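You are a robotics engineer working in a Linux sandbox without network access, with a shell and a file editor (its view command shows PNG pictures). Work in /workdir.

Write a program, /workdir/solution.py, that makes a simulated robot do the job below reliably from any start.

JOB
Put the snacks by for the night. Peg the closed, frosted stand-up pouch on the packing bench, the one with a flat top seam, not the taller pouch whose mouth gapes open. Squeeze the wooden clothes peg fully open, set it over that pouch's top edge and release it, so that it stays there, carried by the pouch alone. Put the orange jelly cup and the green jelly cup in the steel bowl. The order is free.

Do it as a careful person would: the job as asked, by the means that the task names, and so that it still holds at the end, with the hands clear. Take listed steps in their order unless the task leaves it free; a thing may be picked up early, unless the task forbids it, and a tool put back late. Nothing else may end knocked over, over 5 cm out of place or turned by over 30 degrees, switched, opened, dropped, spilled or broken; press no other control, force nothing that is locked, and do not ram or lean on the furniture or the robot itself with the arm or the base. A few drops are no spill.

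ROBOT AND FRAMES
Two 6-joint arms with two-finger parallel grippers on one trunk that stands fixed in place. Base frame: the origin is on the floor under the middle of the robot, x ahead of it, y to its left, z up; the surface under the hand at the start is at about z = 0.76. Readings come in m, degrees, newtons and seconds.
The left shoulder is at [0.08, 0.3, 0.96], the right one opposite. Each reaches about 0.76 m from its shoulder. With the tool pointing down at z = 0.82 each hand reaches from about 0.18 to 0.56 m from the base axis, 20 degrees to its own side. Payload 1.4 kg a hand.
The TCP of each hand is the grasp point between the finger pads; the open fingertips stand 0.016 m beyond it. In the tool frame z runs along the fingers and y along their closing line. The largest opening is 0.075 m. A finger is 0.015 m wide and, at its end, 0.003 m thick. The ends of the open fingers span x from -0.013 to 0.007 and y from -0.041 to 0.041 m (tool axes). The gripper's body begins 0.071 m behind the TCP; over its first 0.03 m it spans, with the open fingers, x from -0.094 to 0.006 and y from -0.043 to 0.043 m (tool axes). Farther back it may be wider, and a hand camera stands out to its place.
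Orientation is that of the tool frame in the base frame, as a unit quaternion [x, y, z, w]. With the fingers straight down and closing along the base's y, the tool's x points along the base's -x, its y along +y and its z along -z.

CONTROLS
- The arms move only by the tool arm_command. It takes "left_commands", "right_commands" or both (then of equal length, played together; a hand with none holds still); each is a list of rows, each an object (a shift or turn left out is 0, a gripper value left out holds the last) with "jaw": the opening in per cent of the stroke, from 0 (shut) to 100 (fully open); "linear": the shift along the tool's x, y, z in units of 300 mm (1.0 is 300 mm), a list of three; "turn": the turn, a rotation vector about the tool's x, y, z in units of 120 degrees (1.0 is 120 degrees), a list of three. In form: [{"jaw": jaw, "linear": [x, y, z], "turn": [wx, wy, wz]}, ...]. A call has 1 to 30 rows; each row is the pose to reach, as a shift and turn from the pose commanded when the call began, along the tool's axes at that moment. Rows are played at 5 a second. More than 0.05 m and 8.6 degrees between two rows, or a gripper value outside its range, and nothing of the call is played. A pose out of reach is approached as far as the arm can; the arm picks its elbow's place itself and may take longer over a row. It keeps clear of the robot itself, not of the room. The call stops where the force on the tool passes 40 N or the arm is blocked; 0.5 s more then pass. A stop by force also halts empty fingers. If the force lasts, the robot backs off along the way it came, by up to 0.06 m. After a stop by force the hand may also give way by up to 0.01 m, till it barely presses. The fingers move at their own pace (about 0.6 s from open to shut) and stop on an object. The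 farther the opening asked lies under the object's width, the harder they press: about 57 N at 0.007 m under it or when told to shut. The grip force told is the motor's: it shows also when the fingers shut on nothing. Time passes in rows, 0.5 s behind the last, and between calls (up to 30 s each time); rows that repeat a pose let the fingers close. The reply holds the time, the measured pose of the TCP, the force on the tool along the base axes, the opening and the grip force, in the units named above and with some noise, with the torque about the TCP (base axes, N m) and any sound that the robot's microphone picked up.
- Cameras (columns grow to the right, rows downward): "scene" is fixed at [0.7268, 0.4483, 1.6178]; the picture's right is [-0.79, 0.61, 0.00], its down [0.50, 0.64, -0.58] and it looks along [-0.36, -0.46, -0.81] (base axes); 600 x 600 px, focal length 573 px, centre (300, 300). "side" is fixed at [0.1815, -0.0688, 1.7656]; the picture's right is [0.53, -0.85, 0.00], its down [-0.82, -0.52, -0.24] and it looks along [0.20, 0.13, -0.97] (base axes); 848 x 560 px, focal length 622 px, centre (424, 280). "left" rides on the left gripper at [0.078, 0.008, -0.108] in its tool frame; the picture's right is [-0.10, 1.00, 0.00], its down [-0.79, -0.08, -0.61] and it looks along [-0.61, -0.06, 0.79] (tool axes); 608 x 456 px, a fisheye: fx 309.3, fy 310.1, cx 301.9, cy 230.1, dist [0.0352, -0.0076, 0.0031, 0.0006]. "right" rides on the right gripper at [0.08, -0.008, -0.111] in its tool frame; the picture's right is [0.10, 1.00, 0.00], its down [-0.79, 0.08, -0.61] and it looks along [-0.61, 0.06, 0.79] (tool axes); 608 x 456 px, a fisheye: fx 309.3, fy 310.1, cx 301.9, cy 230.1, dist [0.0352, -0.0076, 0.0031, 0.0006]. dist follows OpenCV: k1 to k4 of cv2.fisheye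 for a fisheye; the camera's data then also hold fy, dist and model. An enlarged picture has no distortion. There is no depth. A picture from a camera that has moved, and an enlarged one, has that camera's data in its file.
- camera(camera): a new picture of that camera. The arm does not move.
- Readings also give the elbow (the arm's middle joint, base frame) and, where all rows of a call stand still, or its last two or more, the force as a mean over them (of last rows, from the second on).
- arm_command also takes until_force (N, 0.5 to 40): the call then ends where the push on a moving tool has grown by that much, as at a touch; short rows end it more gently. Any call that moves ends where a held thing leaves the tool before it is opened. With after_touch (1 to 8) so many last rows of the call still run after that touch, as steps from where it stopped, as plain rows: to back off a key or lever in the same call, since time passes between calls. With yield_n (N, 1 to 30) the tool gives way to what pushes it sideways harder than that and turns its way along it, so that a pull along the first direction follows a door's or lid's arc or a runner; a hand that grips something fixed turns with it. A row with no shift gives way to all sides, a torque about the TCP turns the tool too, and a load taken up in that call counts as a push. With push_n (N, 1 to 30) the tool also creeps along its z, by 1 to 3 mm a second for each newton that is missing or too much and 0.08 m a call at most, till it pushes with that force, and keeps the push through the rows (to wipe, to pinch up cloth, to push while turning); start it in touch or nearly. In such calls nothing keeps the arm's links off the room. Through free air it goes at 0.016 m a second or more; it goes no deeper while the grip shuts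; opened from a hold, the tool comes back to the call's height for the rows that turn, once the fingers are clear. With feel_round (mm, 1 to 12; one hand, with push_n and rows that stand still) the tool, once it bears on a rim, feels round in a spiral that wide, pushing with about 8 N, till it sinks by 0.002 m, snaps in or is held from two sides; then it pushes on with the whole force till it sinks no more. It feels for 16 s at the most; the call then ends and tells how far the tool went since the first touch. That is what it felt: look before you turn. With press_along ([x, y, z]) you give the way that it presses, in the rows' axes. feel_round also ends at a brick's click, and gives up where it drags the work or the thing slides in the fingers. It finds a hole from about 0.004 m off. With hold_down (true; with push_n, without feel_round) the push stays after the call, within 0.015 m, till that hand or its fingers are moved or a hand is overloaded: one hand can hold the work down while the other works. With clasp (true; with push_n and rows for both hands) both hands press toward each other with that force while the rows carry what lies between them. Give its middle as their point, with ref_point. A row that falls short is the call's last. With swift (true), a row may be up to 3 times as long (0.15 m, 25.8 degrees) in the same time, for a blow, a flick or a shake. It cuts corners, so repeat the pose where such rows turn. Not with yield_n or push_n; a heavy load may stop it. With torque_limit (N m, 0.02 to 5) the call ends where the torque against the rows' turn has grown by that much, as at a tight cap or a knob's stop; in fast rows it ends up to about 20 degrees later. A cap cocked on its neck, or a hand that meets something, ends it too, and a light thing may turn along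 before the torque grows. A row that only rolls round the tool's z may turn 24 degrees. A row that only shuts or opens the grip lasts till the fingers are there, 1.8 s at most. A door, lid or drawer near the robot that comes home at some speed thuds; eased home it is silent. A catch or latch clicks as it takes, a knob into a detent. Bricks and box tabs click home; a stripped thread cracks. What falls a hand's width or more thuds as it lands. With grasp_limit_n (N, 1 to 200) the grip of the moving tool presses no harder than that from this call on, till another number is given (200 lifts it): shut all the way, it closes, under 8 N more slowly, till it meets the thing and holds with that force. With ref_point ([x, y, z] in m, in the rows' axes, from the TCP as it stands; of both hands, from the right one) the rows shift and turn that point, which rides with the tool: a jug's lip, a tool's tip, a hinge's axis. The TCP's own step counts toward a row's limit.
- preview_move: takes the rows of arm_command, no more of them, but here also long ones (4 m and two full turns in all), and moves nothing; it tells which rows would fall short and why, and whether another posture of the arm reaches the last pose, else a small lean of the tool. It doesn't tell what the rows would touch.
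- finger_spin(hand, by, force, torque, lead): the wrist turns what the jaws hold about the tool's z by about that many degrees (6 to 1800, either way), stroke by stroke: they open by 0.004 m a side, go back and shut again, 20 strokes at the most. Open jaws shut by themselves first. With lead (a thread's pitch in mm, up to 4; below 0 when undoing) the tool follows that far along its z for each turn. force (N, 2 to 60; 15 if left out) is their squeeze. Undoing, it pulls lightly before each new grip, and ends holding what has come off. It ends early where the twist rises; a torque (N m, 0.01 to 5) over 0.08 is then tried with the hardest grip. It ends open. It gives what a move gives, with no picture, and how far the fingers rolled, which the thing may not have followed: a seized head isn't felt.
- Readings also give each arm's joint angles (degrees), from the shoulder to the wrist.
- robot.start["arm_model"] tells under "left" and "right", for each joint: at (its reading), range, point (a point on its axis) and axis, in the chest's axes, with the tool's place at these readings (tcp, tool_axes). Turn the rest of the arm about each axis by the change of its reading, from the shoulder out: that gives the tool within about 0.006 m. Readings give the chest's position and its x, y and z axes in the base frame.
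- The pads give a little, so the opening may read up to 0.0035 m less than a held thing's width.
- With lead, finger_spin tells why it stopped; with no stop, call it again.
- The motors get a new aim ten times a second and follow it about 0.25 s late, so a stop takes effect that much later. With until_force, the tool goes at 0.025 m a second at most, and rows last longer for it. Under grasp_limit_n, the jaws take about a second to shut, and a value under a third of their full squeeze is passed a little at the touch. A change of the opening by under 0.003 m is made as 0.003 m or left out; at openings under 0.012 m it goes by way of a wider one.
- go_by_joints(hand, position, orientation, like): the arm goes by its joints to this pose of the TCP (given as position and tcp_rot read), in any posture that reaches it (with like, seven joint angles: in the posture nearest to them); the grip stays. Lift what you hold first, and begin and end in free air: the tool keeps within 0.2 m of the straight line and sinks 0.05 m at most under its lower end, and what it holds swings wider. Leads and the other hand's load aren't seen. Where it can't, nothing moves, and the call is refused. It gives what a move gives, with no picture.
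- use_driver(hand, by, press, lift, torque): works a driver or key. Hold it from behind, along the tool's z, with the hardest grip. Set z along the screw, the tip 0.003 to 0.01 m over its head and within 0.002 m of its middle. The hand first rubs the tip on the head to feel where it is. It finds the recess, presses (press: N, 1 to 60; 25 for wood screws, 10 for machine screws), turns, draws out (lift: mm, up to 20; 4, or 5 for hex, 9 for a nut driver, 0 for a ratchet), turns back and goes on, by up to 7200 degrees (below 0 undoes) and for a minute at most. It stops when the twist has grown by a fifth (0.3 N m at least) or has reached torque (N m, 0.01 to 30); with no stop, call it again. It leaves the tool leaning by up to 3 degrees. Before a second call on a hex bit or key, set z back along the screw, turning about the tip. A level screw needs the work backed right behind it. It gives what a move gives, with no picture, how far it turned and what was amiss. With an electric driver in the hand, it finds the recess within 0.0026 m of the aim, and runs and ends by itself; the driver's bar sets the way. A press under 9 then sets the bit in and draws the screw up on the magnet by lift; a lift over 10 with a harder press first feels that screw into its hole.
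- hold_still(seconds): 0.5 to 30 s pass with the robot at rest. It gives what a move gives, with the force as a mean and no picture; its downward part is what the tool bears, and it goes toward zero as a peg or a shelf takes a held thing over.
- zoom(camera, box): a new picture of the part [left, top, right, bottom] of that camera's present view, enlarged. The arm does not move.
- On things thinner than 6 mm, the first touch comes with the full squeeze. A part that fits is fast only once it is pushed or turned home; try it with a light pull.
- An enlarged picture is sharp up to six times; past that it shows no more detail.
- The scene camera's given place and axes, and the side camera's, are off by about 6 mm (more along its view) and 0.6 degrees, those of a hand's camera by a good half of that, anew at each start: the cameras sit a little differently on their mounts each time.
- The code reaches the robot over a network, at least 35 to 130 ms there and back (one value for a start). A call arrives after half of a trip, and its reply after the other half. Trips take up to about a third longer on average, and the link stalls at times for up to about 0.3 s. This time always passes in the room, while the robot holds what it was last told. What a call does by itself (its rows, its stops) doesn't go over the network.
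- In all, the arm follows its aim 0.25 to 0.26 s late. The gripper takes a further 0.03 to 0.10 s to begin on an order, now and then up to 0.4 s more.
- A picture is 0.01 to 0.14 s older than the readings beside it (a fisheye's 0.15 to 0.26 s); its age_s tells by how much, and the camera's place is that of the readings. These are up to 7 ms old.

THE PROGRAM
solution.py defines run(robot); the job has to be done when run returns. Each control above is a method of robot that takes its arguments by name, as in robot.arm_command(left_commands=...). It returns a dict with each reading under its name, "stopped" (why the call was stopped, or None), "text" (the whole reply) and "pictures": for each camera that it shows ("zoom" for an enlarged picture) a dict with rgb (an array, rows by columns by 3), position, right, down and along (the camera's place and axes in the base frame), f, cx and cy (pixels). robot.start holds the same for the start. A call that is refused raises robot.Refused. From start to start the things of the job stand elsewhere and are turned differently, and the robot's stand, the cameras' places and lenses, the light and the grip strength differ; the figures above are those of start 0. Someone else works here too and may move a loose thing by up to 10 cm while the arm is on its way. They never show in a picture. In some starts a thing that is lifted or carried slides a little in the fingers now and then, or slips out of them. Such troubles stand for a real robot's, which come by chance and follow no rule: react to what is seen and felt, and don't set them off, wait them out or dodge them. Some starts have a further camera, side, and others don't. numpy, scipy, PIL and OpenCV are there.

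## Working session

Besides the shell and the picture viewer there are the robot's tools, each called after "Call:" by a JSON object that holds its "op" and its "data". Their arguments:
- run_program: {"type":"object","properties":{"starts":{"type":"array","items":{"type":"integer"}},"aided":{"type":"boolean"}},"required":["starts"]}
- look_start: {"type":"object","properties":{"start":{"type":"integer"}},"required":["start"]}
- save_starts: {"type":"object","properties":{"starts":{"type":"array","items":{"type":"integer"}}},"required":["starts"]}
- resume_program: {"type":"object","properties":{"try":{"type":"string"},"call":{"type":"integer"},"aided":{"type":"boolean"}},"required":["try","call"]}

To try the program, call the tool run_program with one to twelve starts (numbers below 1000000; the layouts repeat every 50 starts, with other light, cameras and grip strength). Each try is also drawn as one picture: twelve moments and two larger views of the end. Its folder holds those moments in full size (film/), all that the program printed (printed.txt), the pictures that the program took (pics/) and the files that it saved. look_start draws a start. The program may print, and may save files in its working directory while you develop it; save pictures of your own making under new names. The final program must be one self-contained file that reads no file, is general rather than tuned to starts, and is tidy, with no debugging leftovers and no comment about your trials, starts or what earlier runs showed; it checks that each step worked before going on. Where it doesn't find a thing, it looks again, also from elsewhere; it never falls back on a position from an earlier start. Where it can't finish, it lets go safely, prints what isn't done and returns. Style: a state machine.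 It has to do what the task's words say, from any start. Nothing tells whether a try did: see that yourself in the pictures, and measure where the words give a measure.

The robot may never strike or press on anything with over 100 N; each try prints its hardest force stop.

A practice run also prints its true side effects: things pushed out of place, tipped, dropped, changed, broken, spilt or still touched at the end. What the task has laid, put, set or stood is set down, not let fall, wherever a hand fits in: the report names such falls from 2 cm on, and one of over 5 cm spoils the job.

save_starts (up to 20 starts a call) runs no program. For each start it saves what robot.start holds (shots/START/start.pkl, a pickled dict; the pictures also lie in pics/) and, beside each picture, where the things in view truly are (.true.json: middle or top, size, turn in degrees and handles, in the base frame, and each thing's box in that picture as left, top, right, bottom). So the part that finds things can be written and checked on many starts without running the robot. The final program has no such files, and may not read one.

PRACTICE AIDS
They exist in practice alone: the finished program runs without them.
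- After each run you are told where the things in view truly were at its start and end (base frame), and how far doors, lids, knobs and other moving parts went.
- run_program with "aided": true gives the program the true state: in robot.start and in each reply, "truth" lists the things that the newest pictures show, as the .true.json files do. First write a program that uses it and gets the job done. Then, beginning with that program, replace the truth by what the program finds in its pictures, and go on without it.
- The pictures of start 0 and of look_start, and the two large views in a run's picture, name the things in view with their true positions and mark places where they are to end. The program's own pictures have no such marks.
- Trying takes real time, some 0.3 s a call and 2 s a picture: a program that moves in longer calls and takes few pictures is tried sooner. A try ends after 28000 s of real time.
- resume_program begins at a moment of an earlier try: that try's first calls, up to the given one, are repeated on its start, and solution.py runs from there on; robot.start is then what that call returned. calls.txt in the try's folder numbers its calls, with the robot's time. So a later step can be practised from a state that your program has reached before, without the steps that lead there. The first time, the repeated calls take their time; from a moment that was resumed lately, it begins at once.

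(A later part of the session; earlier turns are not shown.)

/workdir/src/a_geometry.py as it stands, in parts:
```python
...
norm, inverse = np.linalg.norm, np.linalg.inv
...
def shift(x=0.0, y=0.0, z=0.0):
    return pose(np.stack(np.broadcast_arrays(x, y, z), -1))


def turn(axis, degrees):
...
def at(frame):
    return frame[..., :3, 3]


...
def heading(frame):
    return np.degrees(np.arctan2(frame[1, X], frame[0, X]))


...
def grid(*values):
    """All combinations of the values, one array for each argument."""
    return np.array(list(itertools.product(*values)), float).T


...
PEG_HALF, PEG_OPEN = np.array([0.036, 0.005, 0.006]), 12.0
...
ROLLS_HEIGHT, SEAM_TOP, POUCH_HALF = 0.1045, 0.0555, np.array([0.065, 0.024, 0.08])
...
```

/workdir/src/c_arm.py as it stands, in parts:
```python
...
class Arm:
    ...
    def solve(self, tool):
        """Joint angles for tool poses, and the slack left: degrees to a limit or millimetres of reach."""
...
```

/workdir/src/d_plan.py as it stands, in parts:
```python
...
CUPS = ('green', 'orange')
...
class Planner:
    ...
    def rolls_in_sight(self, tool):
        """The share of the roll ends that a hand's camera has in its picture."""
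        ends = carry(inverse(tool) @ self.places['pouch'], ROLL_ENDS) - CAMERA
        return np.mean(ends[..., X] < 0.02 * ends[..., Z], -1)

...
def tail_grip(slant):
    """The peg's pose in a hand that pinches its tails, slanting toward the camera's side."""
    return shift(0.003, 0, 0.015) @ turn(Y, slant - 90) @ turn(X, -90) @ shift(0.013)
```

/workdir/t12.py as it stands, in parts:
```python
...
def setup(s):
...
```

```bash
cd /workdir && cat src/e_job.py src/z_debug.py build.sh exp.sh
```

```text
# ------------------------------------------------------------------ the job

HEIGHTS = {'green': BENCH, 'orange': BENCH, 'peg': BENCH + PEG_HALF[Z],
           'bowl': BENCH + BOWL_HEIGHT, 'pouch': BENCH + ROLLS_HEIGHT}
GRIP_FORCE = {'green': 18, 'orange': 18, 'peg': 200}
GRIP_WIDTH = {'green': (0.012, 0.042), 'orange': (0.012, 0.042), 'peg': (0.003, 0.0145)}
MIDDLE = np.array([0.38, -0.04])  # both arms reach here
MOUTH = shift(PEG_HALF[X])
MOST_SETBACKS = 4


class Job:
    """A state machine: each state is a method that returns the next state."""

    def __init__(self, robot):
        self.robot, self.link = robot, Link(robot)
        self.arms = self.link.arms
        self.plan = Planner(self.arms)
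        self.places = self.plan.places
        self.todo = ['green', 'orange', 'peg']
        self.arm = self.taker = self.slant = None
        self.setbacks = 0

    @property
    def task(self):
        return self.todo[0]

    def run(self):
        state = self.prepare
        while state is not None:
            try:
                state = state()
            except (Setback, self.robot.Refused) as trouble:
                print(f'{state.__name__}: {trouble}')
                self.setbacks += 1
                state = self.recover if self.setbacks < MOST_SETBACKS else None
        print('not done: ' + ', '.join(self.todo) if self.todo else 'done')

    # ---------------------------------------------------------- states

    def prepare(self):
        views = {name: View(picture, self.link.gains[name]) for name, picture in self.robot.start['pictures'].items()}
        sealer = find_sealer(views.values())
        if sealer is not None:
            self.places['sealer'] = sealer
        for arm in self.arms.values():
            self.calibrate(arm)
            arm.follow([HOME])
        bowls = [self.locate('bowl', name, views[name]) for name in self.link.fixed]
        if len(bowls) == 2 and all(bowl is not None for bowl in bowls):
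            self.link.offsets[self.link.fixed[1]][:2] = (at(bowls[0]) - at(bowls[1]))[:2]
        self.plan.map_bench(views[self.link.fixed[0]])
        return self.choose

    def choose(self):
        if not self.todo:
            return self.check
        self.survey()
        for name in ('pouch', 'bowl', self.task):
            if name not in self.places:
                self.search(name)
        if self.task == 'peg':
            options = [(self.plan.onto_pouch(arm, tail_grip(slant))[0] - abs(slant - 42) / 60, arm, slant)
                       for arm in self.arms.values() for slant in (35, 45, 55, 65, 75)]
            merit, self.taker, self.slant = max(options, key=lambda option: option[0])
            if not np.isfinite(merit):
                raise Setback('the top of the pouch is out of reach')
            first = self.plan.other(self.taker)
        else:
            first = min(self.arms.values(), key=lambda arm: apart(arm.frames(HOME)[0], self.places['bowl']))
        second = self.plan.other(first)
        better = self.plan.grasp(second, self.task)[0] > self.plan.grasp(first, self.task)[0] + 2.2
        self.arm = second if better else first
        return self.take

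    def take(self):
        arm, name = self.arm, self.task
        self.go_home(self.plan.other(arm))
        arm.grip(OPENING[name])
        self.inspect(arm, name)
        merit, tool = self.plan.grasp(arm, name)
        if not np.isfinite(merit):
            raise Setback(f'the {arm.name} hand cannot get at the {name}')
        grip = inverse(tool) @ self.places[name]
        self.travel(arm, tool @ shift(z=-0.05))
        for back in (0.02, 0.0, 0.0, 0.0):
            seen = self.track(arm, name)
            goal = pose(at(seen @ inverse(grip)), (self.places[name] @ inverse(grip))[:3, :3])
            if back:
                arm.place(goal @ shift(z=-back))
            elif norm(at(goal) - at(arm.tool)) < 0.0025:
                break
            else:
                arm.line(goal, 0.3)
        grip = inverse(arm.tool) @ seen
        grip[Y, 3] = 0
        arm.grip(0, GRIP_FORCE[name])
        arm.held = Held(name, grip)
        del self.places[name]
        self.feel_load(arm)
        arm.line(shift(z=0.03) @ arm.tool @ shift(z=-0.015))
        self.feel_load(arm)
        if name == 'peg':
            return self.relay if arm is self.taker else self.hand_over
        nearer = apart(self.plan.other(arm).frames(HOME)[0], self.places['bowl']) < apart(arm.frames(HOME)[0], self.places['bowl'])
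        return self.relay if nearer and self.plan.into_bowl(arm, grip)[0] < -2.5 else self.put_in_bowl

    def relay(self):
        self.set_down(self.arm)
        self.go_home(self.arm)
        return self.choose

    def put_in_bowl(self):
        arm, name = self.arm, self.task
        merit, way = self.plan.into_bowl(arm, arm.held.grip)
        if not np.isfinite(merit):
            raise Setback('the bowl is out of reach')
        self.travel(arm, way[-1])
        bowl, quality = fit_bowl(self.link.look(arm.name), self.places['bowl'], (0.012, 0.012, 0.008, 3, 3, 1))
        if quality < 0.4:
            raise Setback('the bowl is not where it was')
        self.anchor('bowl', bowl)
        merit, way = self.plan.into_bowl(arm, arm.held.grip)
        for tool in way[:0:-1]:
            arm.place(tool, 0.004)
            self.feel_load(arm)
        arm.line(way[0], 0.3)
        self.places[name] = arm.tool @ arm.held.grip
        self.release(arm, OPENING[name] - 0.008)
        for tool in way[1:]:
            arm.line(tool)
        self.link.look(arm.name)
        self.todo.pop(0)
        self.go_home(arm)
        return self.choose

    def hand_over(self):
        giver, taker, grip = self.arm, self.taker, tail_grip(self.slant)
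        peg = self.plan.meeting(giver, taker, grip)
        self.travel(giver, peg @ inverse(giver.held.grip))
        taker.grip(0.026)
        peg = giver.tool @ giver.held.grip
        self.travel(taker, peg @ inverse(grip) @ shift(z=-0.06))
        self.feel_load(giver)
        for back in (0.035, 0.012, 0.0, 0.0, 0.0, 0.0):
            view = self.link.look(taker.name, at(peg), 0.06)
            peg = match_peg(view, peg, 0.027 if back > 0.03 else 0.006)
            peg, quality = fit_peg(view, peg, (0.004, 0.008, 0.004, 2, 4, 3))
            if quality < 0.6:
                raise Setback('the peg is not to be seen in the hand')
            goal = peg @ inverse(grip)
            if not back and norm(at(goal) - at(taker.tool)) < 0.0015:
                break
            taker.place(goal @ shift(z=-back), 0.001, 0.3)
        grip = inverse(taker.tool) @ peg
        taker.grip(0, 28)
        taker.held = Held('peg', grip, squeezed=True)
        self.feel_load(taker)
        self.release(giver, 0.03)
        giver.line(giver.tool @ shift(z=-0.05))
        self.arm = taker
        self.see_load(taker)
        self.go_home(giver)
        return self.set_peg

    def set_peg(self):
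        arm = self.arm
        self.survey()
        merit, seat = self.plan.onto_pouch(arm, arm.held.grip)
        if not np.isfinite(merit):
            raise Setback('the top of the pouch is out of reach')
        tool = self.places['pouch'] @ seat @ inverse(arm.held.grip)
        self.travel(arm, shift(z=PEG_DEPTH + 0.03) @ tool @ shift(z=-0.02))
        peg = arm.tool @ arm.held.grip
        for hover in (0.012, 0.004, 0.004, 0.004, 0.004):
            view = self.link.look(arm.name, (at(self.places['pouch']) + at(arm.tool @ arm.held.grip)) / 2, 0.075)
            pouch = match_pouch(view, self.places['pouch'], 0.03, range(-8, 9, 2))
            pouch, quality = fit_pouch(view, pouch, (0.005, 0.005, 0.008, 3, 3, 3))
            peg, quality = fit_peg(view, arm.tool @ arm.held.grip, (0.001, 0.001, 0.001, 0.5, 2, 1), PEG_OPEN)
            self.anchor('pouch', pouch)
            now = inverse(pouch) @ peg @ MOUTH
            wanted = shift(z=PEG_DEPTH + hover) @ seat @ MOUTH
            miss = at(wanted) - at(now)
            if hover < 0.01 and abs(miss[Y]) < 0.0008 and abs(miss[Z]) < 0.003:
                break
            axes = self.places['pouch'][:3, :3]
            mouth = pose(at(arm.tool @ arm.held.grip @ MOUTH), axes)
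            arm.place(mouth @ pose(miss, wanted[:3, :3] @ now[:3, :3].T) @ inverse(mouth) @ arm.tool, 0.0008, 0.3)
        arm.line(shift(z=-(at(now)[Z] - SEAM_TOP + PEG_DEPTH)) @ arm.tool, 0.15)
        self.link.look(arm.name, at(arm.tool @ arm.held.grip @ MOUTH), 0.075)
        self.places['peg'] = arm.tool @ arm.held.grip
        self.release(arm, 0.03)
        arm.line(arm.tool @ shift(z=-0.03))
        self.link.look(arm.name, at(self.places['peg'] @ MOUTH), 0.075)
        self.todo.pop(0)
        self.go_home(arm)
        return self.choose

    def check(self):
        return None

    def recover(self):
        for arm in self.arms.values():
            if arm.held is not None:
                self.set_down(arm)
            self.go_home(arm)
        return self.choose

    # ---------------------------------------------------------- finding things

    def calibrate(self, arm):
        """Corrects the place of the hand's camera by where it shows the fingertips."""
        for _ in range(4):
            view = self.link.look(arm.name, at(arm.tool @ shift(0.006, 0, 0.016)), 0.058)
            tips = find_fingertips(view, arm.tool, arm.width)
            if tips is not None:
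                true, rays = tips[0], tips[1] - at(view.frame)
                rays /= norm(rays, axis=1, keepdims=True)
                across = np.eye(3) - rays[:, :, None] * rays[:, None, :]
                camera = np.linalg.solve(across.sum(0), np.einsum('kij,kj->i', across, true))
                if norm(across[0] @ (true[0] - camera)) < 0.0008 and norm(camera - at(view.frame)) < 0.016:
                    self.link.offsets[arm.name] += (camera - at(view.frame)) @ arm.tool[:3, :3]
                    return
            arm.line(shift(-0.01, 0, 0.035) @ arm.tool)

    def locate(self, name, camera, view, around=(0.5, 0.0), half=0.42):
        """A thing's pose as one camera sees it, or None."""
        tilt, height = (3, 0.012) if camera in self.arms else (0.6, 0.002)
        doubt = (0.01, 0.01, height, tilt, tilt, 5)
        if name in CUPS:
            fits = (fit_cup(self.link.look(camera, at(guess), 0.05), name, guess, doubt)
                    for guess in rough_cups(view, name, around, half)[:3])
        elif name == 'peg':
            fits = (fit_peg(self.link.look(camera, at(guess), 0.06), guess, doubt)
                    for guess in rough_pegs(view, around, half)[:3])
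        elif name == 'bowl':
            fits = (fit_bowl(view, guess, doubt) for guess in rough_bowls(view, around, half))
        else:
            guesses = sorted(rough_pouches(view, around, half), key=lambda guess: norm(at(guess)[:2] - around))
            closes = ((self.link.look(camera, at(guess), 0.1), guess) for guess in guesses[:3])
            fits = (fit_pouch(close, match_pouch(close, guess, 0.045, range(0, 360, 3)), doubt)
                    for close, guess in closes)
        return next((place for place, quality in fits if quality > 0.6), None)

    def note(self, name, place):
        """Records where a thing stands; a peg keeps the direction known for its mouth."""
        place = level(place, HEIGHTS[name])
        if name == 'peg' and name in self.places and place[:3, X] @ self.places[name][:3, X] < 0:
            place = place @ turn(Z, 180)
        self.places[name] = place

    def survey(self, cameras=None):
        """Looks anew for all that stands on the bench; what is hidden keeps its last place."""
        held = [arm.held.name for arm in self.arms.values() if arm.held is not None]
        wanted = [name for name in ('bowl', 'pouch', *self.todo) if name not in held]
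        for camera in cameras or self.link.fixed:
            if wanted:
                view = self.link.look(camera)
                self.plan.map_bench(view)
            for name in list(wanted):
                place = self.locate(name, camera, view)
                if place is not None:
                    self.note(name, place)
                    wanted.remove(name)

    def search(self, name):
        raise Setback(f'the {name} is not to be found')

    def anchor(self, name, place):
        """Shifts all known places so that this thing is where a hand's camera sees it."""
        move = (at(place) - at(self.places[name])) * [1, 1, 0]
        for known in self.places:
            self.places[known] = pose(move) @ self.places[known]
        self.plan.map_frame = pose(move) @ self.plan.map_frame
        for camera in self.link.fixed:
            self.link.offsets[camera] += move

    def inspect(self, arm, name):
        """Looks at a thing from a safe distance; at the peg from its side, to tell tails from mouth."""
        hinge = self.places[name][:3, Y]

        def cost(toward_camera):
            return 8 * np.maximum(0.8 - abs(toward_camera @ hinge), 0) if name == 'peg' else 1 - toward_camera[:, Z]

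        merit, tool = self.plan.vantage(arm, at(self.places[name]), cost, skip=(name,))
        if not np.isfinite(merit):
            raise Setback(f'no place to look at the {name} from')
        self.travel(arm, tool)
        self.survey()
        place = self.locate(name, arm.name, self.link.look(arm.name), at(self.places[name]), 0.08)
        if place is None:
            del self.places[name]
            raise Setback(f'the {name} is not where it was')
        self.anchor(name, place)
        if name == 'peg':
            evidence = fork_evidence(self.link.look(arm.name, at(place), 0.05), place)
            self.places[name] = level(place @ turn(Z, 180 * (evidence < 0)), HEIGHTS[name])

    def track(self, arm, name):
        """The pose of a cup or the peg, seen from close by."""
        known = self.places[name]
        view = self.link.look(arm.name, at(known), 0.06)
        doubt = (0.008, 0.008, 0.008, 3, 3, 4)
        if name == 'peg':
            guesses = [guess @ turn(Z, 180 * (guess[:3, X] @ known[:3, X] < 0)) for guess in rough_pegs(view, at(known), 0.07)]
            fits = [fit_peg(view, guess, doubt) for guess in [*guesses[:1], known]]
        else:
            fits = [fit_cup(view, name, guess, doubt) for guess in [*rough_cups(view, name, at(known), 0.05)[:1], known]]
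        place, quality = max(fits, key=lambda fit: fit[1])
        if quality < 0.5:
            raise Setback(f'the {name} is not where it was')
        self.anchor(name, place)
        if name == 'peg':
            self.note(name, place)
        return place

    # ---------------------------------------------------------- moving and holding

    def travel(self, arm, goal, skip=()):
        joints = goal if goal.ndim == 1 else arm.solve(goal)[0]
        stopped = arm.follow(self.plan.route(arm, joints, skip), 1.0 if arm.held is None else 0.7)
        if stopped:
            raise Setback(f'the {arm.name} arm stopped: {stopped}')

    def go_home(self, arm):
        if norm(arm.joints - HOME) > 4:
            self.travel(arm, HOME)

    def feel_load(self, arm):
        least, most = GRIP_WIDTH[arm.held.name]
        if not least < arm.width < most:
            name, arm.held = arm.held.name, None
            raise Setback(f'the {name} is not in the {arm.name} hand')

    def see_load(self, arm):
        peg = arm.tool @ arm.held.grip
        view = self.link.look(arm.name, at(peg), 0.05)
        peg, quality = fit_peg(view, match_peg(view, peg, 0.006, PEG_OPEN), (0.003, 0.003, 0.002, 1, 5, 3), PEG_OPEN)
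        if quality < 0.5:
            raise Setback('the peg is not held open')
        arm.held = Held('peg', inverse(arm.tool) @ peg, squeezed=True)

    def release(self, arm, width):
        arm.grip(width)
        arm.held = None

    def set_down(self, arm):
        name = arm.held.name
        merit, tool = self.plan.onto_bench(arm, MIDDLE)
        if not np.isfinite(merit):
            raise Setback(f'no place to set the {name} down')
        self.travel(arm, shift(z=0.05) @ tool)
        arm.place(shift(z=0.015) @ tool)
        arm.line(shift(z=-0.003) @ tool, 0.2)
        self.places[name] = level(arm.tool @ arm.held.grip, HEIGHTS[name])
        self.release(arm, OPENING[name])
        arm.line(shift(z=0.03) @ arm.tool @ shift(z=-0.02))


def run(robot):
    Job(robot).run()


# ---- development hooks
import functools, pickle, time as _time, traceback
np.set_printoptions(precision=1, suppress=True, linewidth=200)
_S = dict(n=0, truth=None, link=None, pic=0)
def _true(name):
    key = dict(green='jelly cup', orange='jelly cup', peg='clothes peg', pouch='green wafer roll pouch', bowl='steel mixing bowl')[name]
    return [t for t in (_S['truth'] or []) if t['name'] == key]
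class _Spy:
    def __init__(s, r): s.r = r; s.start = r.start; s.Refused = r.Refused
    def __getattr__(s, k):
        f = getattr(s.r, k)
        def g(**kw):
            o = f(**kw); _S['n'] += 1
            if 'truth' in o and o.get('pictures'): _S['truth'] = o['truth']
            if o.get('pictures'): _S['cam'] = kw['camera']
            if o.get('stopped'): print('   STOP', o['stopped'])
            if 'sound' in o.get('text', '') or 'heard' in o.get('text', ''): print('   SOUND', [l for l in o['text'].split('\n') if 'sound' in l or 'heard' in l])
            return o
        return g
def _wrap_fit(fname, pieces, name):
    f = globals()[fname]
    def g(view, *a, **k):
        place, q = f(view, *a, **k)
        nm = a[0] if name is None else name
        cam = _S.get('cam'); txt = ''
        T = _true(nm)
        if T:
            t = min(T, key=lambda t: norm(np.array(t['centre']) - at(place)))
            dz = dict(green=0.011, orange=0.011, peg=-0.003, pouch=-0.0245, bowl=-0.045)[nm]
            txt = f" err {(at(place) + [0, 0, dz] - t['centre']) * 1000} yaw {(heading(place) - t['yaw'] + 180) % 360 - 180:.1f} ttilt {t['tilt']}"
        if cam in ('left', 'right'):
            txt += f" intool {at(inverse(_S['link'].arms[cam].tool) @ place) * 1000} up {place[2, :3] * 57.3}"
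        _S['pic'] += 1
        print(f"  [{_S['n']}] #{_S['pic']} {cam} {nm} q={q:.2f} at {at(place) * 1000}{txt}")
        im = np.ascontiguousarray((view.rgb[..., ::-1] * 255).astype(np.uint8))
        P = pieces(a, k)
        pts = carry(place, outline(view, P, place, 0.0015 if nm != 'bowl' else 0.008) if P else np.r_[ROLL_ENDS, grid(np.linspace(-.065, .065, 40), [0], [SEAM_TOP]).T])
        for u in view.project(pts).clip(-5000, 5000): cv2.circle(im, np.int32(np.round(u * 8)), 10, (0, 0, 255), -1, cv2.LINE_AA, 3)
        cv2.imwrite(f"fit{_S['pic']:03d}_{cam}_{nm}_{q:.2f}.jpg", im)
        if cam in ('left', 'right') or q < 0.6:
            pickle.dump(dict(f=fname, data=view.data, frame=view.frame, gain=_S['link'].gains[cam], a=a, k=k, out=(place, q), truth=T, tool=_S['link'].arms[cam].tool if cam in ('left', 'right') else None), open(f"fit{_S['pic']:03d}.pkl", 'wb'))
        return place, q
    globals()[fname] = g
_wrap_fit('fit_cup', lambda a, k: CUP, None)
_wrap_fit('fit_peg', lambda a, k: peg_slats(a[2] if len(a) > 2 else 0), 'peg')
_wrap_fit('fit_bowl', lambda a, k: [circle(BOWL_RIM, count=72)], 'bowl')
_wrap_fit('fit_pouch', lambda a, k: None, 'pouch')
def _wrap(cls, name, after=None):
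    f = getattr(cls, name)
    @functools.wraps(f)
    def g(s, *a, **k):
        if after is None: print(f"[{_S['n']}] t={s.link.readings['time']} {name.upper()} {s.todo} {s.arm and s.arm.name}")
        o = f(s, *a, **k)
        if after: print(f"  [{_S['n']}] {name}", after(s, a, o))
        return o
    setattr(cls, name, g)
for _n in ('prepare', 'choose', 'take', 'relay', 'put_in_bowl', 'hand_over', 'squeeze', 'set_peg', 'check', 'recover', 'finish'):
    if hasattr(Job, _n): _wrap(Job, _n)
_wrap(Arm, 'grip', lambda s, a, o: f"{s.name} {a} -> {o} F={s.link.readings[s.name + '_grasp_force']}")
_wrap(Arm, 'line', lambda s, a, o: f"{s.name} left {untwist(inverse(s.tool) @ a[0]) * [1000, 1000, 1000, 1, 1, 1]} F={s.link.readings[s.name + '_contact_force']} w={s.width}")
_wrap(Job, 'calibrate', lambda s, a, o: s.link.offsets[a[0].name] * 1000)
for _n in ('grasp', 'into_bowl', 'onto_bench', 'onto_pouch', 'vantage'): _wrap(Planner, _n, lambda s, a, o: f'{a[0].name} {o[0]:.2f}')
_fe = fork_evidence
def fork_evidence(v, p):
    o = _fe(v, p); print(f'  fork {o:.3f} side {carry(inverse(p), [at(v.frame)])[0] * 1000}'); return o
def run(robot):
    import io, contextlib
    with open('log.txt', 'w', buffering=1) as log, contextlib.redirect_stdout(log):
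        job = Job(_Spy(robot)); _S['link'] = job.link
        if os.environ.get('X') or os.path.exists('/workdir/todo.txt'): job.todo = open('/workdir/todo.txt').read().split()
        try: job.run()
        except Exception: traceback.print_exc(file=log)
    L = open('log.txt').read().split('\n')
    print('\n'.join(l[:150] for l in L if l and not l.startswith(('[', '  ['))and not l.startswith('  fork'))[-900:])
import os
#!/bin/sh
cd /workdir
if [ "$1" = final ]; then cat src/[a-y]_*.py > solution.py; else cat src/*.py > solution.py; fi
python3 -c "import ast;ast.parse(open('solution.py').read())" && wc -l solution.py
#!/bin/sh
cd /workdir; cat src/[a-e]_*.py exp_head.py $1 > solution.py
```

```bash
cd /workdir && cat exp_head.py && cat e13.py && cat lab.py && cat t12.py && cat truth.py && cat strip.py mont.py && ls runs
```

```text
np.set_printoptions(precision=1, suppress=True, linewidth=200)
def T(o, name): return [t for t in o.get('truth', []) if t['name'].startswith(name)]
def tool_of(o, n): return pose(o[n+'_position'], Rotation.from_quat(o[n+'_tcp_rot']).as_matrix())
def rel(robot, o, n, d, k=1, **kw):
    R = tool_of(o, n)[:3, :3]; v = R.T @ np.array(d)
    return robot.arm_command(**{n+'_commands': [{'linear': list(v*(i+1)/k/0.3)} for i in range(k)]}, **kw)
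class Fake:
    def __init__(s, r):
        s.r = r; s.Refused = r.Refused; s.start = dict(r.start); s.start['pictures'] = {}
        for c in ('side', 'scene', 'left', 'right'):
            try: s.start['pictures'][c] = r.camera(camera=c)['pictures'][c]
            except r.Refused: pass
    def __getattr__(s, k):
        f = getattr(s.r, k)
        def g(**kw):
            o = f(**kw)
            if o.get('truth') and o.get('pictures'): s.last = o
            if o.get('stopped'): print('STOP', o['stopped'])
            if 'heard' in o.get('text', ''): print('SOUND')
            return o
        return g
import pickle
class Probe:
    def __init__(s, robot, run):
        s.robot = Fake(robot); s.job = Job(s.robot); s.L = s.job.link
        d = pickle.load(open(f'/workdir/runs/{run}/state.pkl', 'rb')); s.L.offsets, s.L.gains, s.pouch, s.grip = d['offsets'], d['gains'], d['pouch'], d['grip']
        s.arm = s.job.arms[d['arm']]; s.R = s.arm.tool[:3, :3]; s.P0 = s.pouch.copy()
    def see(s, tag=''):
        arm = s.arm
        view = s.L.look(arm.name, at(arm.tool @ s.grip @ shift(0.028)), 0.06)
        s.pouch, q = fit_pouch(view, match_pouch(view, s.P0, 0.012, [0]), (0.005, 0.005, 0.003, 0.15, 0.5, 1))
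        peg, q2 = fit_peg(view, arm.tool @ s.grip, (0.001, 0.001, 0.001, 0.5, 2, 1), PEG_OPEN)
        s.peg = peg
        p = at(inverse(s.pouch) @ peg @ MOUTH) - [0, 0, SEAM_TOP]
        if tag: print(tag, p * 1000, f'{q:.2f} {q2:.2f}', arm.width, [np.round(np.array(t.get('pivot', t['centre'])) * 1000).astype(int).tolist() for t in T(s.robot.last, 'clothes peg jaw') + T(s.robot.last, 'green')], [t.get('tilt') for t in T(s.robot.last, 'green') + T(s.robot.last, 'clothes peg')[-1:]], [t.get('now') for t in T(s.robot.last, 'clothes peg jaw')], s.L.readings[arm.name + '_grasp_force'])
        return p
    def go(s, goal, tol=(0.003, 0.0004, 0.0015), n=5, pace=0.3):
        for i in range(n):
            p = s.see(); miss = np.array(goal) - p
            if (abs(miss) < tol).all(): break
            s.move(miss, pace)
        return p

    def move(s, miss, pace=0.3):
        m = s.grip @ MOUTH
        goal = at(s.arm.tool @ m) + s.pouch[:3, :3] @ miss
        s.arm.line(pose(goal - s.R @ at(m), s.R), pace)

def tell(o, tag=''):
    j, p = T(o, 'clothes peg jaw'), [t for t in T(o, 'clothes peg') if t['name'] == 'clothes peg']
    if j and p: print(tag, o.get('time'), np.round(np.array(j[0]['pivot']) * 1000).astype(int), j[0]['now'], 'tilt', p[0]['tilt'], 'w', o.get('left_width'), np.round(np.array(j[0].get('axis', [0,0,0])), 2).tolist(), 'SOUND' if 'heard' in o.get('text', '') else '')
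    else: print(tag, 'no truth')

def watch(robot, waits=(0.5, 0.5, 2, 5, 20), n=5):
    tell(robot.arm_command(left_commands=[{'jaw': 60, 'linear': [0, 0, -1e-4]}]))
    for i in range(n): tell(robot.preview_move(left_commands=[{'linear': [0, 0, -0.01]}]), 'p')
    robot.zoom(camera='left', box=[200, 150, 400, 350])
    for s in waits:
        o = robot.hold_still(seconds=s); tell(o)
        j = T(o, 'clothes peg jaw')
        if not j or j[0]['pivot'][2] < 0.8: break
    robot.zoom(camera='left', box=[200, 150, 400, 350])
def seat(P, x0, y0, depth):
    arm = P.arm
    def step(dz, dy):
        arm.creep(P.grip @ MOUTH, dz, P.pouch[:3, Y], dy)
        return P.see()
    p = P.see()
    P.move([x0 - p[0], 0, 0.014 - p[2]]); p = P.see()
    for i in range(8):
        if p[2] < 0.002: break
        p = step(-0.003, y0 - p[1] if abs(p[1] - y0) > 0.0004 else 0)
    print('entry', p * 1000)
    for i in range(6):
        if p[2] < -depth + 0.0015: break
        p = step(max(-0.01, -depth - p[2]), 0); print(p * 1000, end=' ')
    P.see('seated')

def ease(robot, limits=(14, 6, 1, 1)):
    for f in limits:
        o = robot.arm_command(left_commands=[{'jaw': 0}] * 3, grasp_limit_n=f)
        tell(o, f'limit {f} F {o["left_grasp_force"]} pouch {[(t.get("tilt"), t.get("yaw")) for t in T(o, "green")]}')
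        if T(o, "green")[0].get('tilt') is None: break
def enter(P, x0, y0, depth, skew):
    arm = P.arm
    def step(dz, dy):
        arm.creep(P.grip @ MOUTH, dz, P.pouch[:3, Y], dy)
        return P.see()
    P.R = turn(Z, skew)[:3, :3] @ P.R
    p = P.see()
    P.move([x0 - p[0], 0, 0.016 - p[2]]); p = P.see()
    for i in range(9):
        if p[2] < 0.002: break
        p = step(-0.003, y0 - p[1] if abs(p[1] - y0) > 0.0004 else 0)
    print('entry', p * 1000, 'skew', np.degrees(np.arcsin((inverse(P.pouch) @ P.peg)[1, 1])))
    for i in range(6):
        if p[2] < -depth + 0.0008: break
        p = step(max(-0.003, -depth - p[2]), 0); print(p * 1000, end=' ')
    P.see('seated')

def cycle(robot, limits):
    for f in limits:
        o = robot.arm_command(left_commands=[{'jaw': 0}] * 3, grasp_limit_n=f)
    tell(o, f'limits {limits} F {o["left_grasp_force"]}')
    o = robot.arm_command(left_commands=[{'jaw': 26}] * 3)
    g = T(o, "green")[0]
    tell(o, f'   open {g.get("tilt"), g.get("yaw")}')
    if g.get('tilt') is None: return False
    o = robot.arm_command(left_commands=[{'jaw': 0}] * 3, grasp_limit_n=5)
    o = robot.arm_command(left_commands=[{'jaw': 0}] * 3, grasp_limit_n=28)
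    g = T(o, "green")[0]
    tell(o, f'   regrip {g.get("tilt"), g.get("yaw")}')
    return g.get('tilt') is not None
def run(robot):
    def t(o, tag):
        g = T(o, "green")[0]
        tell(o, f'{tag} F {o.get("left_grasp_force")} {g.get("tilt"), g.get("yaw")}')
        return g.get('tilt') is None
    robot.zoom(camera='left', box=[200, 150, 400, 350])
    for w in (0.0118, None, 0.02, None):
        o = robot.arm_command(left_commands=[{'jaw': 100 * w / STROKE}] * 3) if w else robot.hold_still(seconds=1)
        if t(o, w): return
import pickle,time,sys,json,glob,os
for f in sorted(glob.glob('/workdir/src/[a-y]_*.py')): exec(compile(open(f).read(),f,'exec'))
from truth import things
from show import load
from mont import mont
np.set_printoptions(precision=3,suppress=True,linewidth=200)
def start(s): return pickle.load(open(f'/workdir/shots/{s}/start.pkl','rb'))
def bgr(v): return np.ascontiguousarray((v.rgb[...,::-1]*255).astype(np.uint8))
def dots(im,v,P,col=(0,0,255),r=1):
    for u in v.project(P): cv2.circle(im,np.int32(np.round(u*8)),r*8,col,-1,cv2.LINE_AA,3)
    return im
def label(im,t,y=14):
    for col,th in(((0,0,0),3),((0,255,255),1)):cv2.putText(im,t,(4,y),0,0.5,col,th)
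    return im
def crop(im,v,p,rad,size=300):
    u=v.project(p);r=rad*v.scale(p);return cv2.warpAffine(im,np.array([[size/2/r,0,size/2-u[0]*size/2/r],[0,size/2/r,size/2-u[1]*size/2/r]]),(size,size),flags=cv2.INTER_AREA)
from lab import *
def setup(s):
    class R: pass
    R.start=start(s);L=Link(R);P=Planner(L.arms);T=things(s);cups=sorted(T['jelly cup'],key=lambda t:t['centre'][1])
    tf=lambda t,z:shift(*t['centre'][:2],z)@turn(Z,t['yaw'])
    P.places=dict(green=tf(cups[0],BENCH),orange=tf(cups[1],BENCH),peg=tf(T['clothes peg'][0],BENCH+.006),pouch=tf(T['green wafer roll pouch'][0],BENCH+ROLLS_HEIGHT),bowl=tf(T['steel mixing bowl'][0],.85),sealer=shift(*T['heat sealer'][0]['centre'][:2],.8))
    P.map_bench(View(R.start['pictures']['scene'],L.gains['scene']))
    L.readings=dict(L.readings)
    for n,a in L.arms.items():
        t=a.frames(HOME)[-1];L.readings[n+'_position']=at(t);L.readings[n+'_tcp_rot']=Rotation.from_matrix(t[:3,:3]).as_quat()
    return L,P
if __name__=='__main__':
  for s in range(20):
    L,P=setup(s);t0=time.time();o=f'{s:2} '
    for c in CUPS:
        o+=c[0]+':'
        for a in L.arms.values():
            m,t=P.grasp(a,c);o+=f'{m:5.1f}'
            if np.isfinite(m):
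                g=inverse(t)@P.places[c];a.held=Held(c,g);m2,w=P.into_bowl(a,g);a.held=None
                o+=f'/{m2:4.1f}'
                if np.isfinite(m2): cp=w[0]@g;o+=f'(h{(at(cp@shift(z=.008))[Z]-.771)*1000:.0f} t{np.degrees(np.arccos(cp[2,2])):.0f})'
    for c in CUPS: del P.places[c]
    o+=' | peg'+''.join(f'{P.grasp(a,"peg")[0]:5.1f}' for a in L.arms.values())+' |'
    for a in L.arms.values(): o+=' '+a.name[0]+''.join(f'{P.onto_pouch(a,tail_grip(b))[0]:5.1f}' for b in(35,45,55,65,75))
    print(o,round(time.time()-t0,1))
import json,glob,numpy as np
def things(s):
    th={}
    for f in glob.glob(f'/workdir/shots/{s}/pics/*.true.json'):
        for t in json.load(open(f))['things']:
            th[(t['name'],tuple(t['centre']))]=t
    o={}
    for (n,c),t in sorted(th.items()): o.setdefault(n,[]).append(t)
    return o
import cv2, numpy as np, sys, glob
fs=sorted(glob.glob(f'runs/{sys.argv[1]}/pics/*zoom.png'))
fs=fs[-int(sys.argv[2]):] if len(sys.argv)>2 else fs
ims=[]
for f in fs:
    im=cv2.imread(f); im=cv2.resize(im,(608,608)); im=np.ascontiguousarray(im[60:560,170:440]); cv2.putText(im,f.split('/')[-1][:3],(4,16),0,.5,(255,255,255),1); ims.append(im)
while len(ims)%6: ims.append(ims[0]*0)
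cv2.imwrite('v/a.png',np.vstack([np.hstack(ims[i:i+6]) for i in range(0,len(ims),6)]))
import sys,cv2,numpy as np
def mont(ims,cols,out,w=None):
    if w: ims=[cv2.resize(i,(w,int(i.shape[0]*w/i.shape[1])),interpolation=cv2.INTER_AREA) for i in ims]
    H=max(i.shape[0] for i in ims);W=max(i.shape[1] for i in ims)
    rows=(len(ims)+cols-1)//cols
    M=np.zeros((H*rows,W*cols,3),np.uint8)
    for k,i in enumerate(ims):
        r,c=divmod(k,cols);M[r*H:r*H+i.shape[0],c*W:c*W+i.shape[1]]=i
    cv2.imwrite(out,M)
if __name__=='__main__':
    out=sys.argv[1];cols=int(sys.argv[2]);w=int(sys.argv[3])
    ims=[]
    for f in sys.argv[4:]:
        i=cv2.imread(f)
        if w: i=cv2.resize(i,(w,int(i.shape[0]*w/i.shape[1])),interpolation=cv2.INTER_AREA if w<i.shape[1] else cv2.INTER_CUBIC)
        cv2.putText(i,'/'.join(f.replace('/pics','').split('/')[-2:])[-34:],(4,14),0,0.45,(0,0,0),3);cv2.putText(i,'/'.join(f.replace('/pics','').split('/')[-2:])[-34:],(4,14),0,0.45,(0,255,255),1)
        ims.append(i)
    mont(ims,cols,out)
002_start0
003_start0
004_start0
005_start0
006_start0
006_start6
007_start0
007_start13
007_start15
007_start18
007_start2
007_start3
007_start4
007_start7
008_start0
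008_start1
009_start0
010_start0
011_start0
012_start0
013_start0
014_start0
015_start0
016_start0
017_start0
018_start0
019_start0
020_start0
021_start0
022_start0
023_start0
024_start0
025_start0
026_start0
027_start0
028_start0
029_start0
030_start0
031_start0
032_start0
033_start0
034_start0
035_start0
036_start0
037_start0
038_start0
039_start0
040_start0
041_start0
042_start0
043_start0
044_start0
045_start0
046_start0
047_start0
048_start0
```

```bash
cd /workdir && cat > t14.py <<'EOF'
from t12 import *
def onto(P, arm, grip, leans=(0,)):
    flip, along, lean = grid((0, 180), (0.0, 0.01, 0.02, 0.03), leans)
    seats = (turn(Z, flip) @ shift(-along, 0, SEAM_TOP) @ turn(Z, 90) @ turn(Y, 90) @ turn(Z, lean) @ shift(0.003 - PEG_HALF[X]))
    tools = P.places['pouch'] @ seats @ inverse(grip)
    ways = np.stack([tools, shift(z=0.025) @ tools, tools @ shift(z=-0.03)], 1)
    merit = P.merit(arm, ways, 0.02, ('peg', 'arm', 'load'), want=0.02)
    sight = P.rolls_in_sight(shift(z=0.01) @ tools)
    m = merit - along / 0.06 - 3 * (1 - sight) - abs(lean) / 6
    k = m.argmax()
    return m[k], along[k], sight[k], lean[k], arm.solve(ways[k])[1].min()
for s in range(20):
    L, P = setup(s)
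    for c in CUPS: del P.places[c]
    o = f'{s:2} {at(P.places["pouch"])[:2].round(2)} {heading(P.places["pouch"]):5.0f}'
    for a in L.arms.values():
        r = [(*onto(P, a, tail_grip(b)), b) for b in range(-10, 80, 5)]
        ok = [x[-1] for x in r if np.isfinite(x[0])]
        b = max(r)
        o += f' | {a.name[0]} ' + (f'{ok[0]:3}..{ok[-1]:3} best {b[-1]:3} m {b[0]:5.1f} al {b[1]} sight {b[2]:.2f} slack {b[4]:3.0f}' if ok else 'none' + ' ' * 50)
    print(o)
EOF
python3 t14.py; cat todo.txt; tail -30 runs/029_start0/log.txt | cut -c1-200
```

```text
 0 [0.48 0.11]    -2 | l  15.. 75 best  30 m  -0.2 al 0.01 sight 1.00 slack  32 | r  50.. 75 best  55 m  -1.6 al 0.03 sight 0.62 slack  26
 1 [0.55 0.14]   -61 | l  30.. 75 best  35 m  -0.3 al 0.02 sight 1.00 slack  20 | r none                                                  
 2 [0.47 0.15]  -160 | l  15.. 75 best  25 m   0.0 al 0.0 sight 1.00 slack  19 | r  45.. 75 best  45 m  -0.8 al 0.03 sight 0.94 slack  17
 3 [0.58 0.1 ]    11 | l  35.. 75 best  40 m  -0.5 al 0.03 sight 1.00 slack  34 | r  55.. 75 best  55 m  -1.9 al 0.03 sight 0.62 slack  15
 4 [0.54 0.04]  -139 | l none                                                   | r  35.. 75 best  40 m  -0.5 al 0.03 sight 1.00 slack  33
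 5 [0.61 0.08]   132 | l  40.. 75 best  45 m  -0.7 al 0.03 sight 0.94 slack  31 | r none                                                  
 6 [0.59 0.04]   -50 | l  40.. 75 best  45 m  -0.7 al 0.03 sight 0.94 slack  34 | r none                                                  
 7 [0.48 0.11]    63 | l none                                                   | r  40.. 75 best  40 m  -0.5 al 0.03 sight 1.00 slack  23
 8 [0.57 0.06]   125 | l  35.. 75 best  40 m  -0.5 al 0.03 sight 1.00 slack  30 | r none                                                  
 9 [0.45 0.09]   -46 | l  15.. 75 best  20 m  -0.2 al 0.0 sight 1.00 slack  16 | r none                                                  
10 [0.49 0.06]    11 | l  25.. 75 best  30 m  -0.2 al 0.01 sight 1.00 slack  18 | r  35.. 75 best  40 m  -0.5 al 0.03 sight 1.00 slack  34
11 [0.54 0.14]    -7 | l  20.. 75 best  30 m  -0.2 al 0.01 sight 1.00 slack  28 | r  70.. 75 best  75 m  -3.1 al 0.0 sight 0.00 slack  16
12 [0.49 0.1 ]    24 | l  25.. 75 best  35 m  -0.3 al 0.02 sight 1.00 slack  22 | r  40.. 75 best  40 m  -0.5 al 0.03 sight 1.00 slack  20
13 [0.54 0.08]   -28 | l  25.. 75 best  30 m  -0.2 al 0.01 sight 1.00 slack  20 | r none                                                  
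14 [0.61 0.06]   107 | l  55.. 75 best  60 m  -2.2 al 0.03 sight 0.44 slack  20 | r none                                                  
15 [0.6  0.08]    99 | l  65.. 75 best  70 m  -3.0 al 0.0 sight 0.00 slack  22 | r none                                                  
16 [0.55 0.18]   -66 | l  30.. 75 best  40 m  -0.5 al 0.03 sight 1.00 slack  20 | r none                                                  
17 [0.57 0.06]    60 | l none                                                   | r  45.. 75 best  50 m  -1.1 al 0.03 sight 0.81 slack  25
18 [0.54 0.06]    71 | l none                                                   | r  45.. 75 best  50 m  -1.1 al 0.03 sight 0.81 slack  32
19 [0.55 0.13]    96 | l  55.. 75 best  55 m  -2.8 al 0.02 sight 0.56 slack   5 | r none                                                  cat: todo.txt: No such file or directory
tail: cannot open 'runs/029_start0/log.txt' for reading: No such file or directory
```

```bash
cd /workdir && ls runs/024_start0 runs/024_start0/pics | head -40; ls runs/019_start0 | head -50; tail -5 runs/019_start0/calls.txt
```

```text
runs/024_start0:
calls.txt
film
film.png
pics
printed.txt
solution.py

runs/024_start0/pics:
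074_side.json
074_side.png
075_scene.json
075_scene.png
076_left.json
076_left.png
077_right.json
077_right.png
079_zoom.json
079_zoom.png
081_zoom.json
081_zoom.png
084_zoom.json
084_zoom.png
086_zoom.json
086_zoom.png
088_zoom.json
088_zoom.png
091_zoom.json
091_zoom.png
093_zoom.json
093_zoom.png
095_zoom.json
095_zoom.png
098_zoom.json
098_zoom.png
100_zoom.json
100_zoom.png
102_zoom.json
102_zoom.png
104_zoom.json
calls.txt
film
film.png
pics
printed.txt
solution.py
state.pkl
55 80.6 s arm_command
56 84.0 s arm_command
57 84.1 s zoom
58 85.7 s arm_command
59 86.7 s arm_command
```

```bash
cd /workdir && python3 mont.py v/a.png 2 600 runs/024_start0/pics/076_left.png runs/024_start0/pics/079_zoom.png runs/024_start0/pics/074_side.png runs/024_start0/pics/075_scene.png
```

```text
(no output)
```

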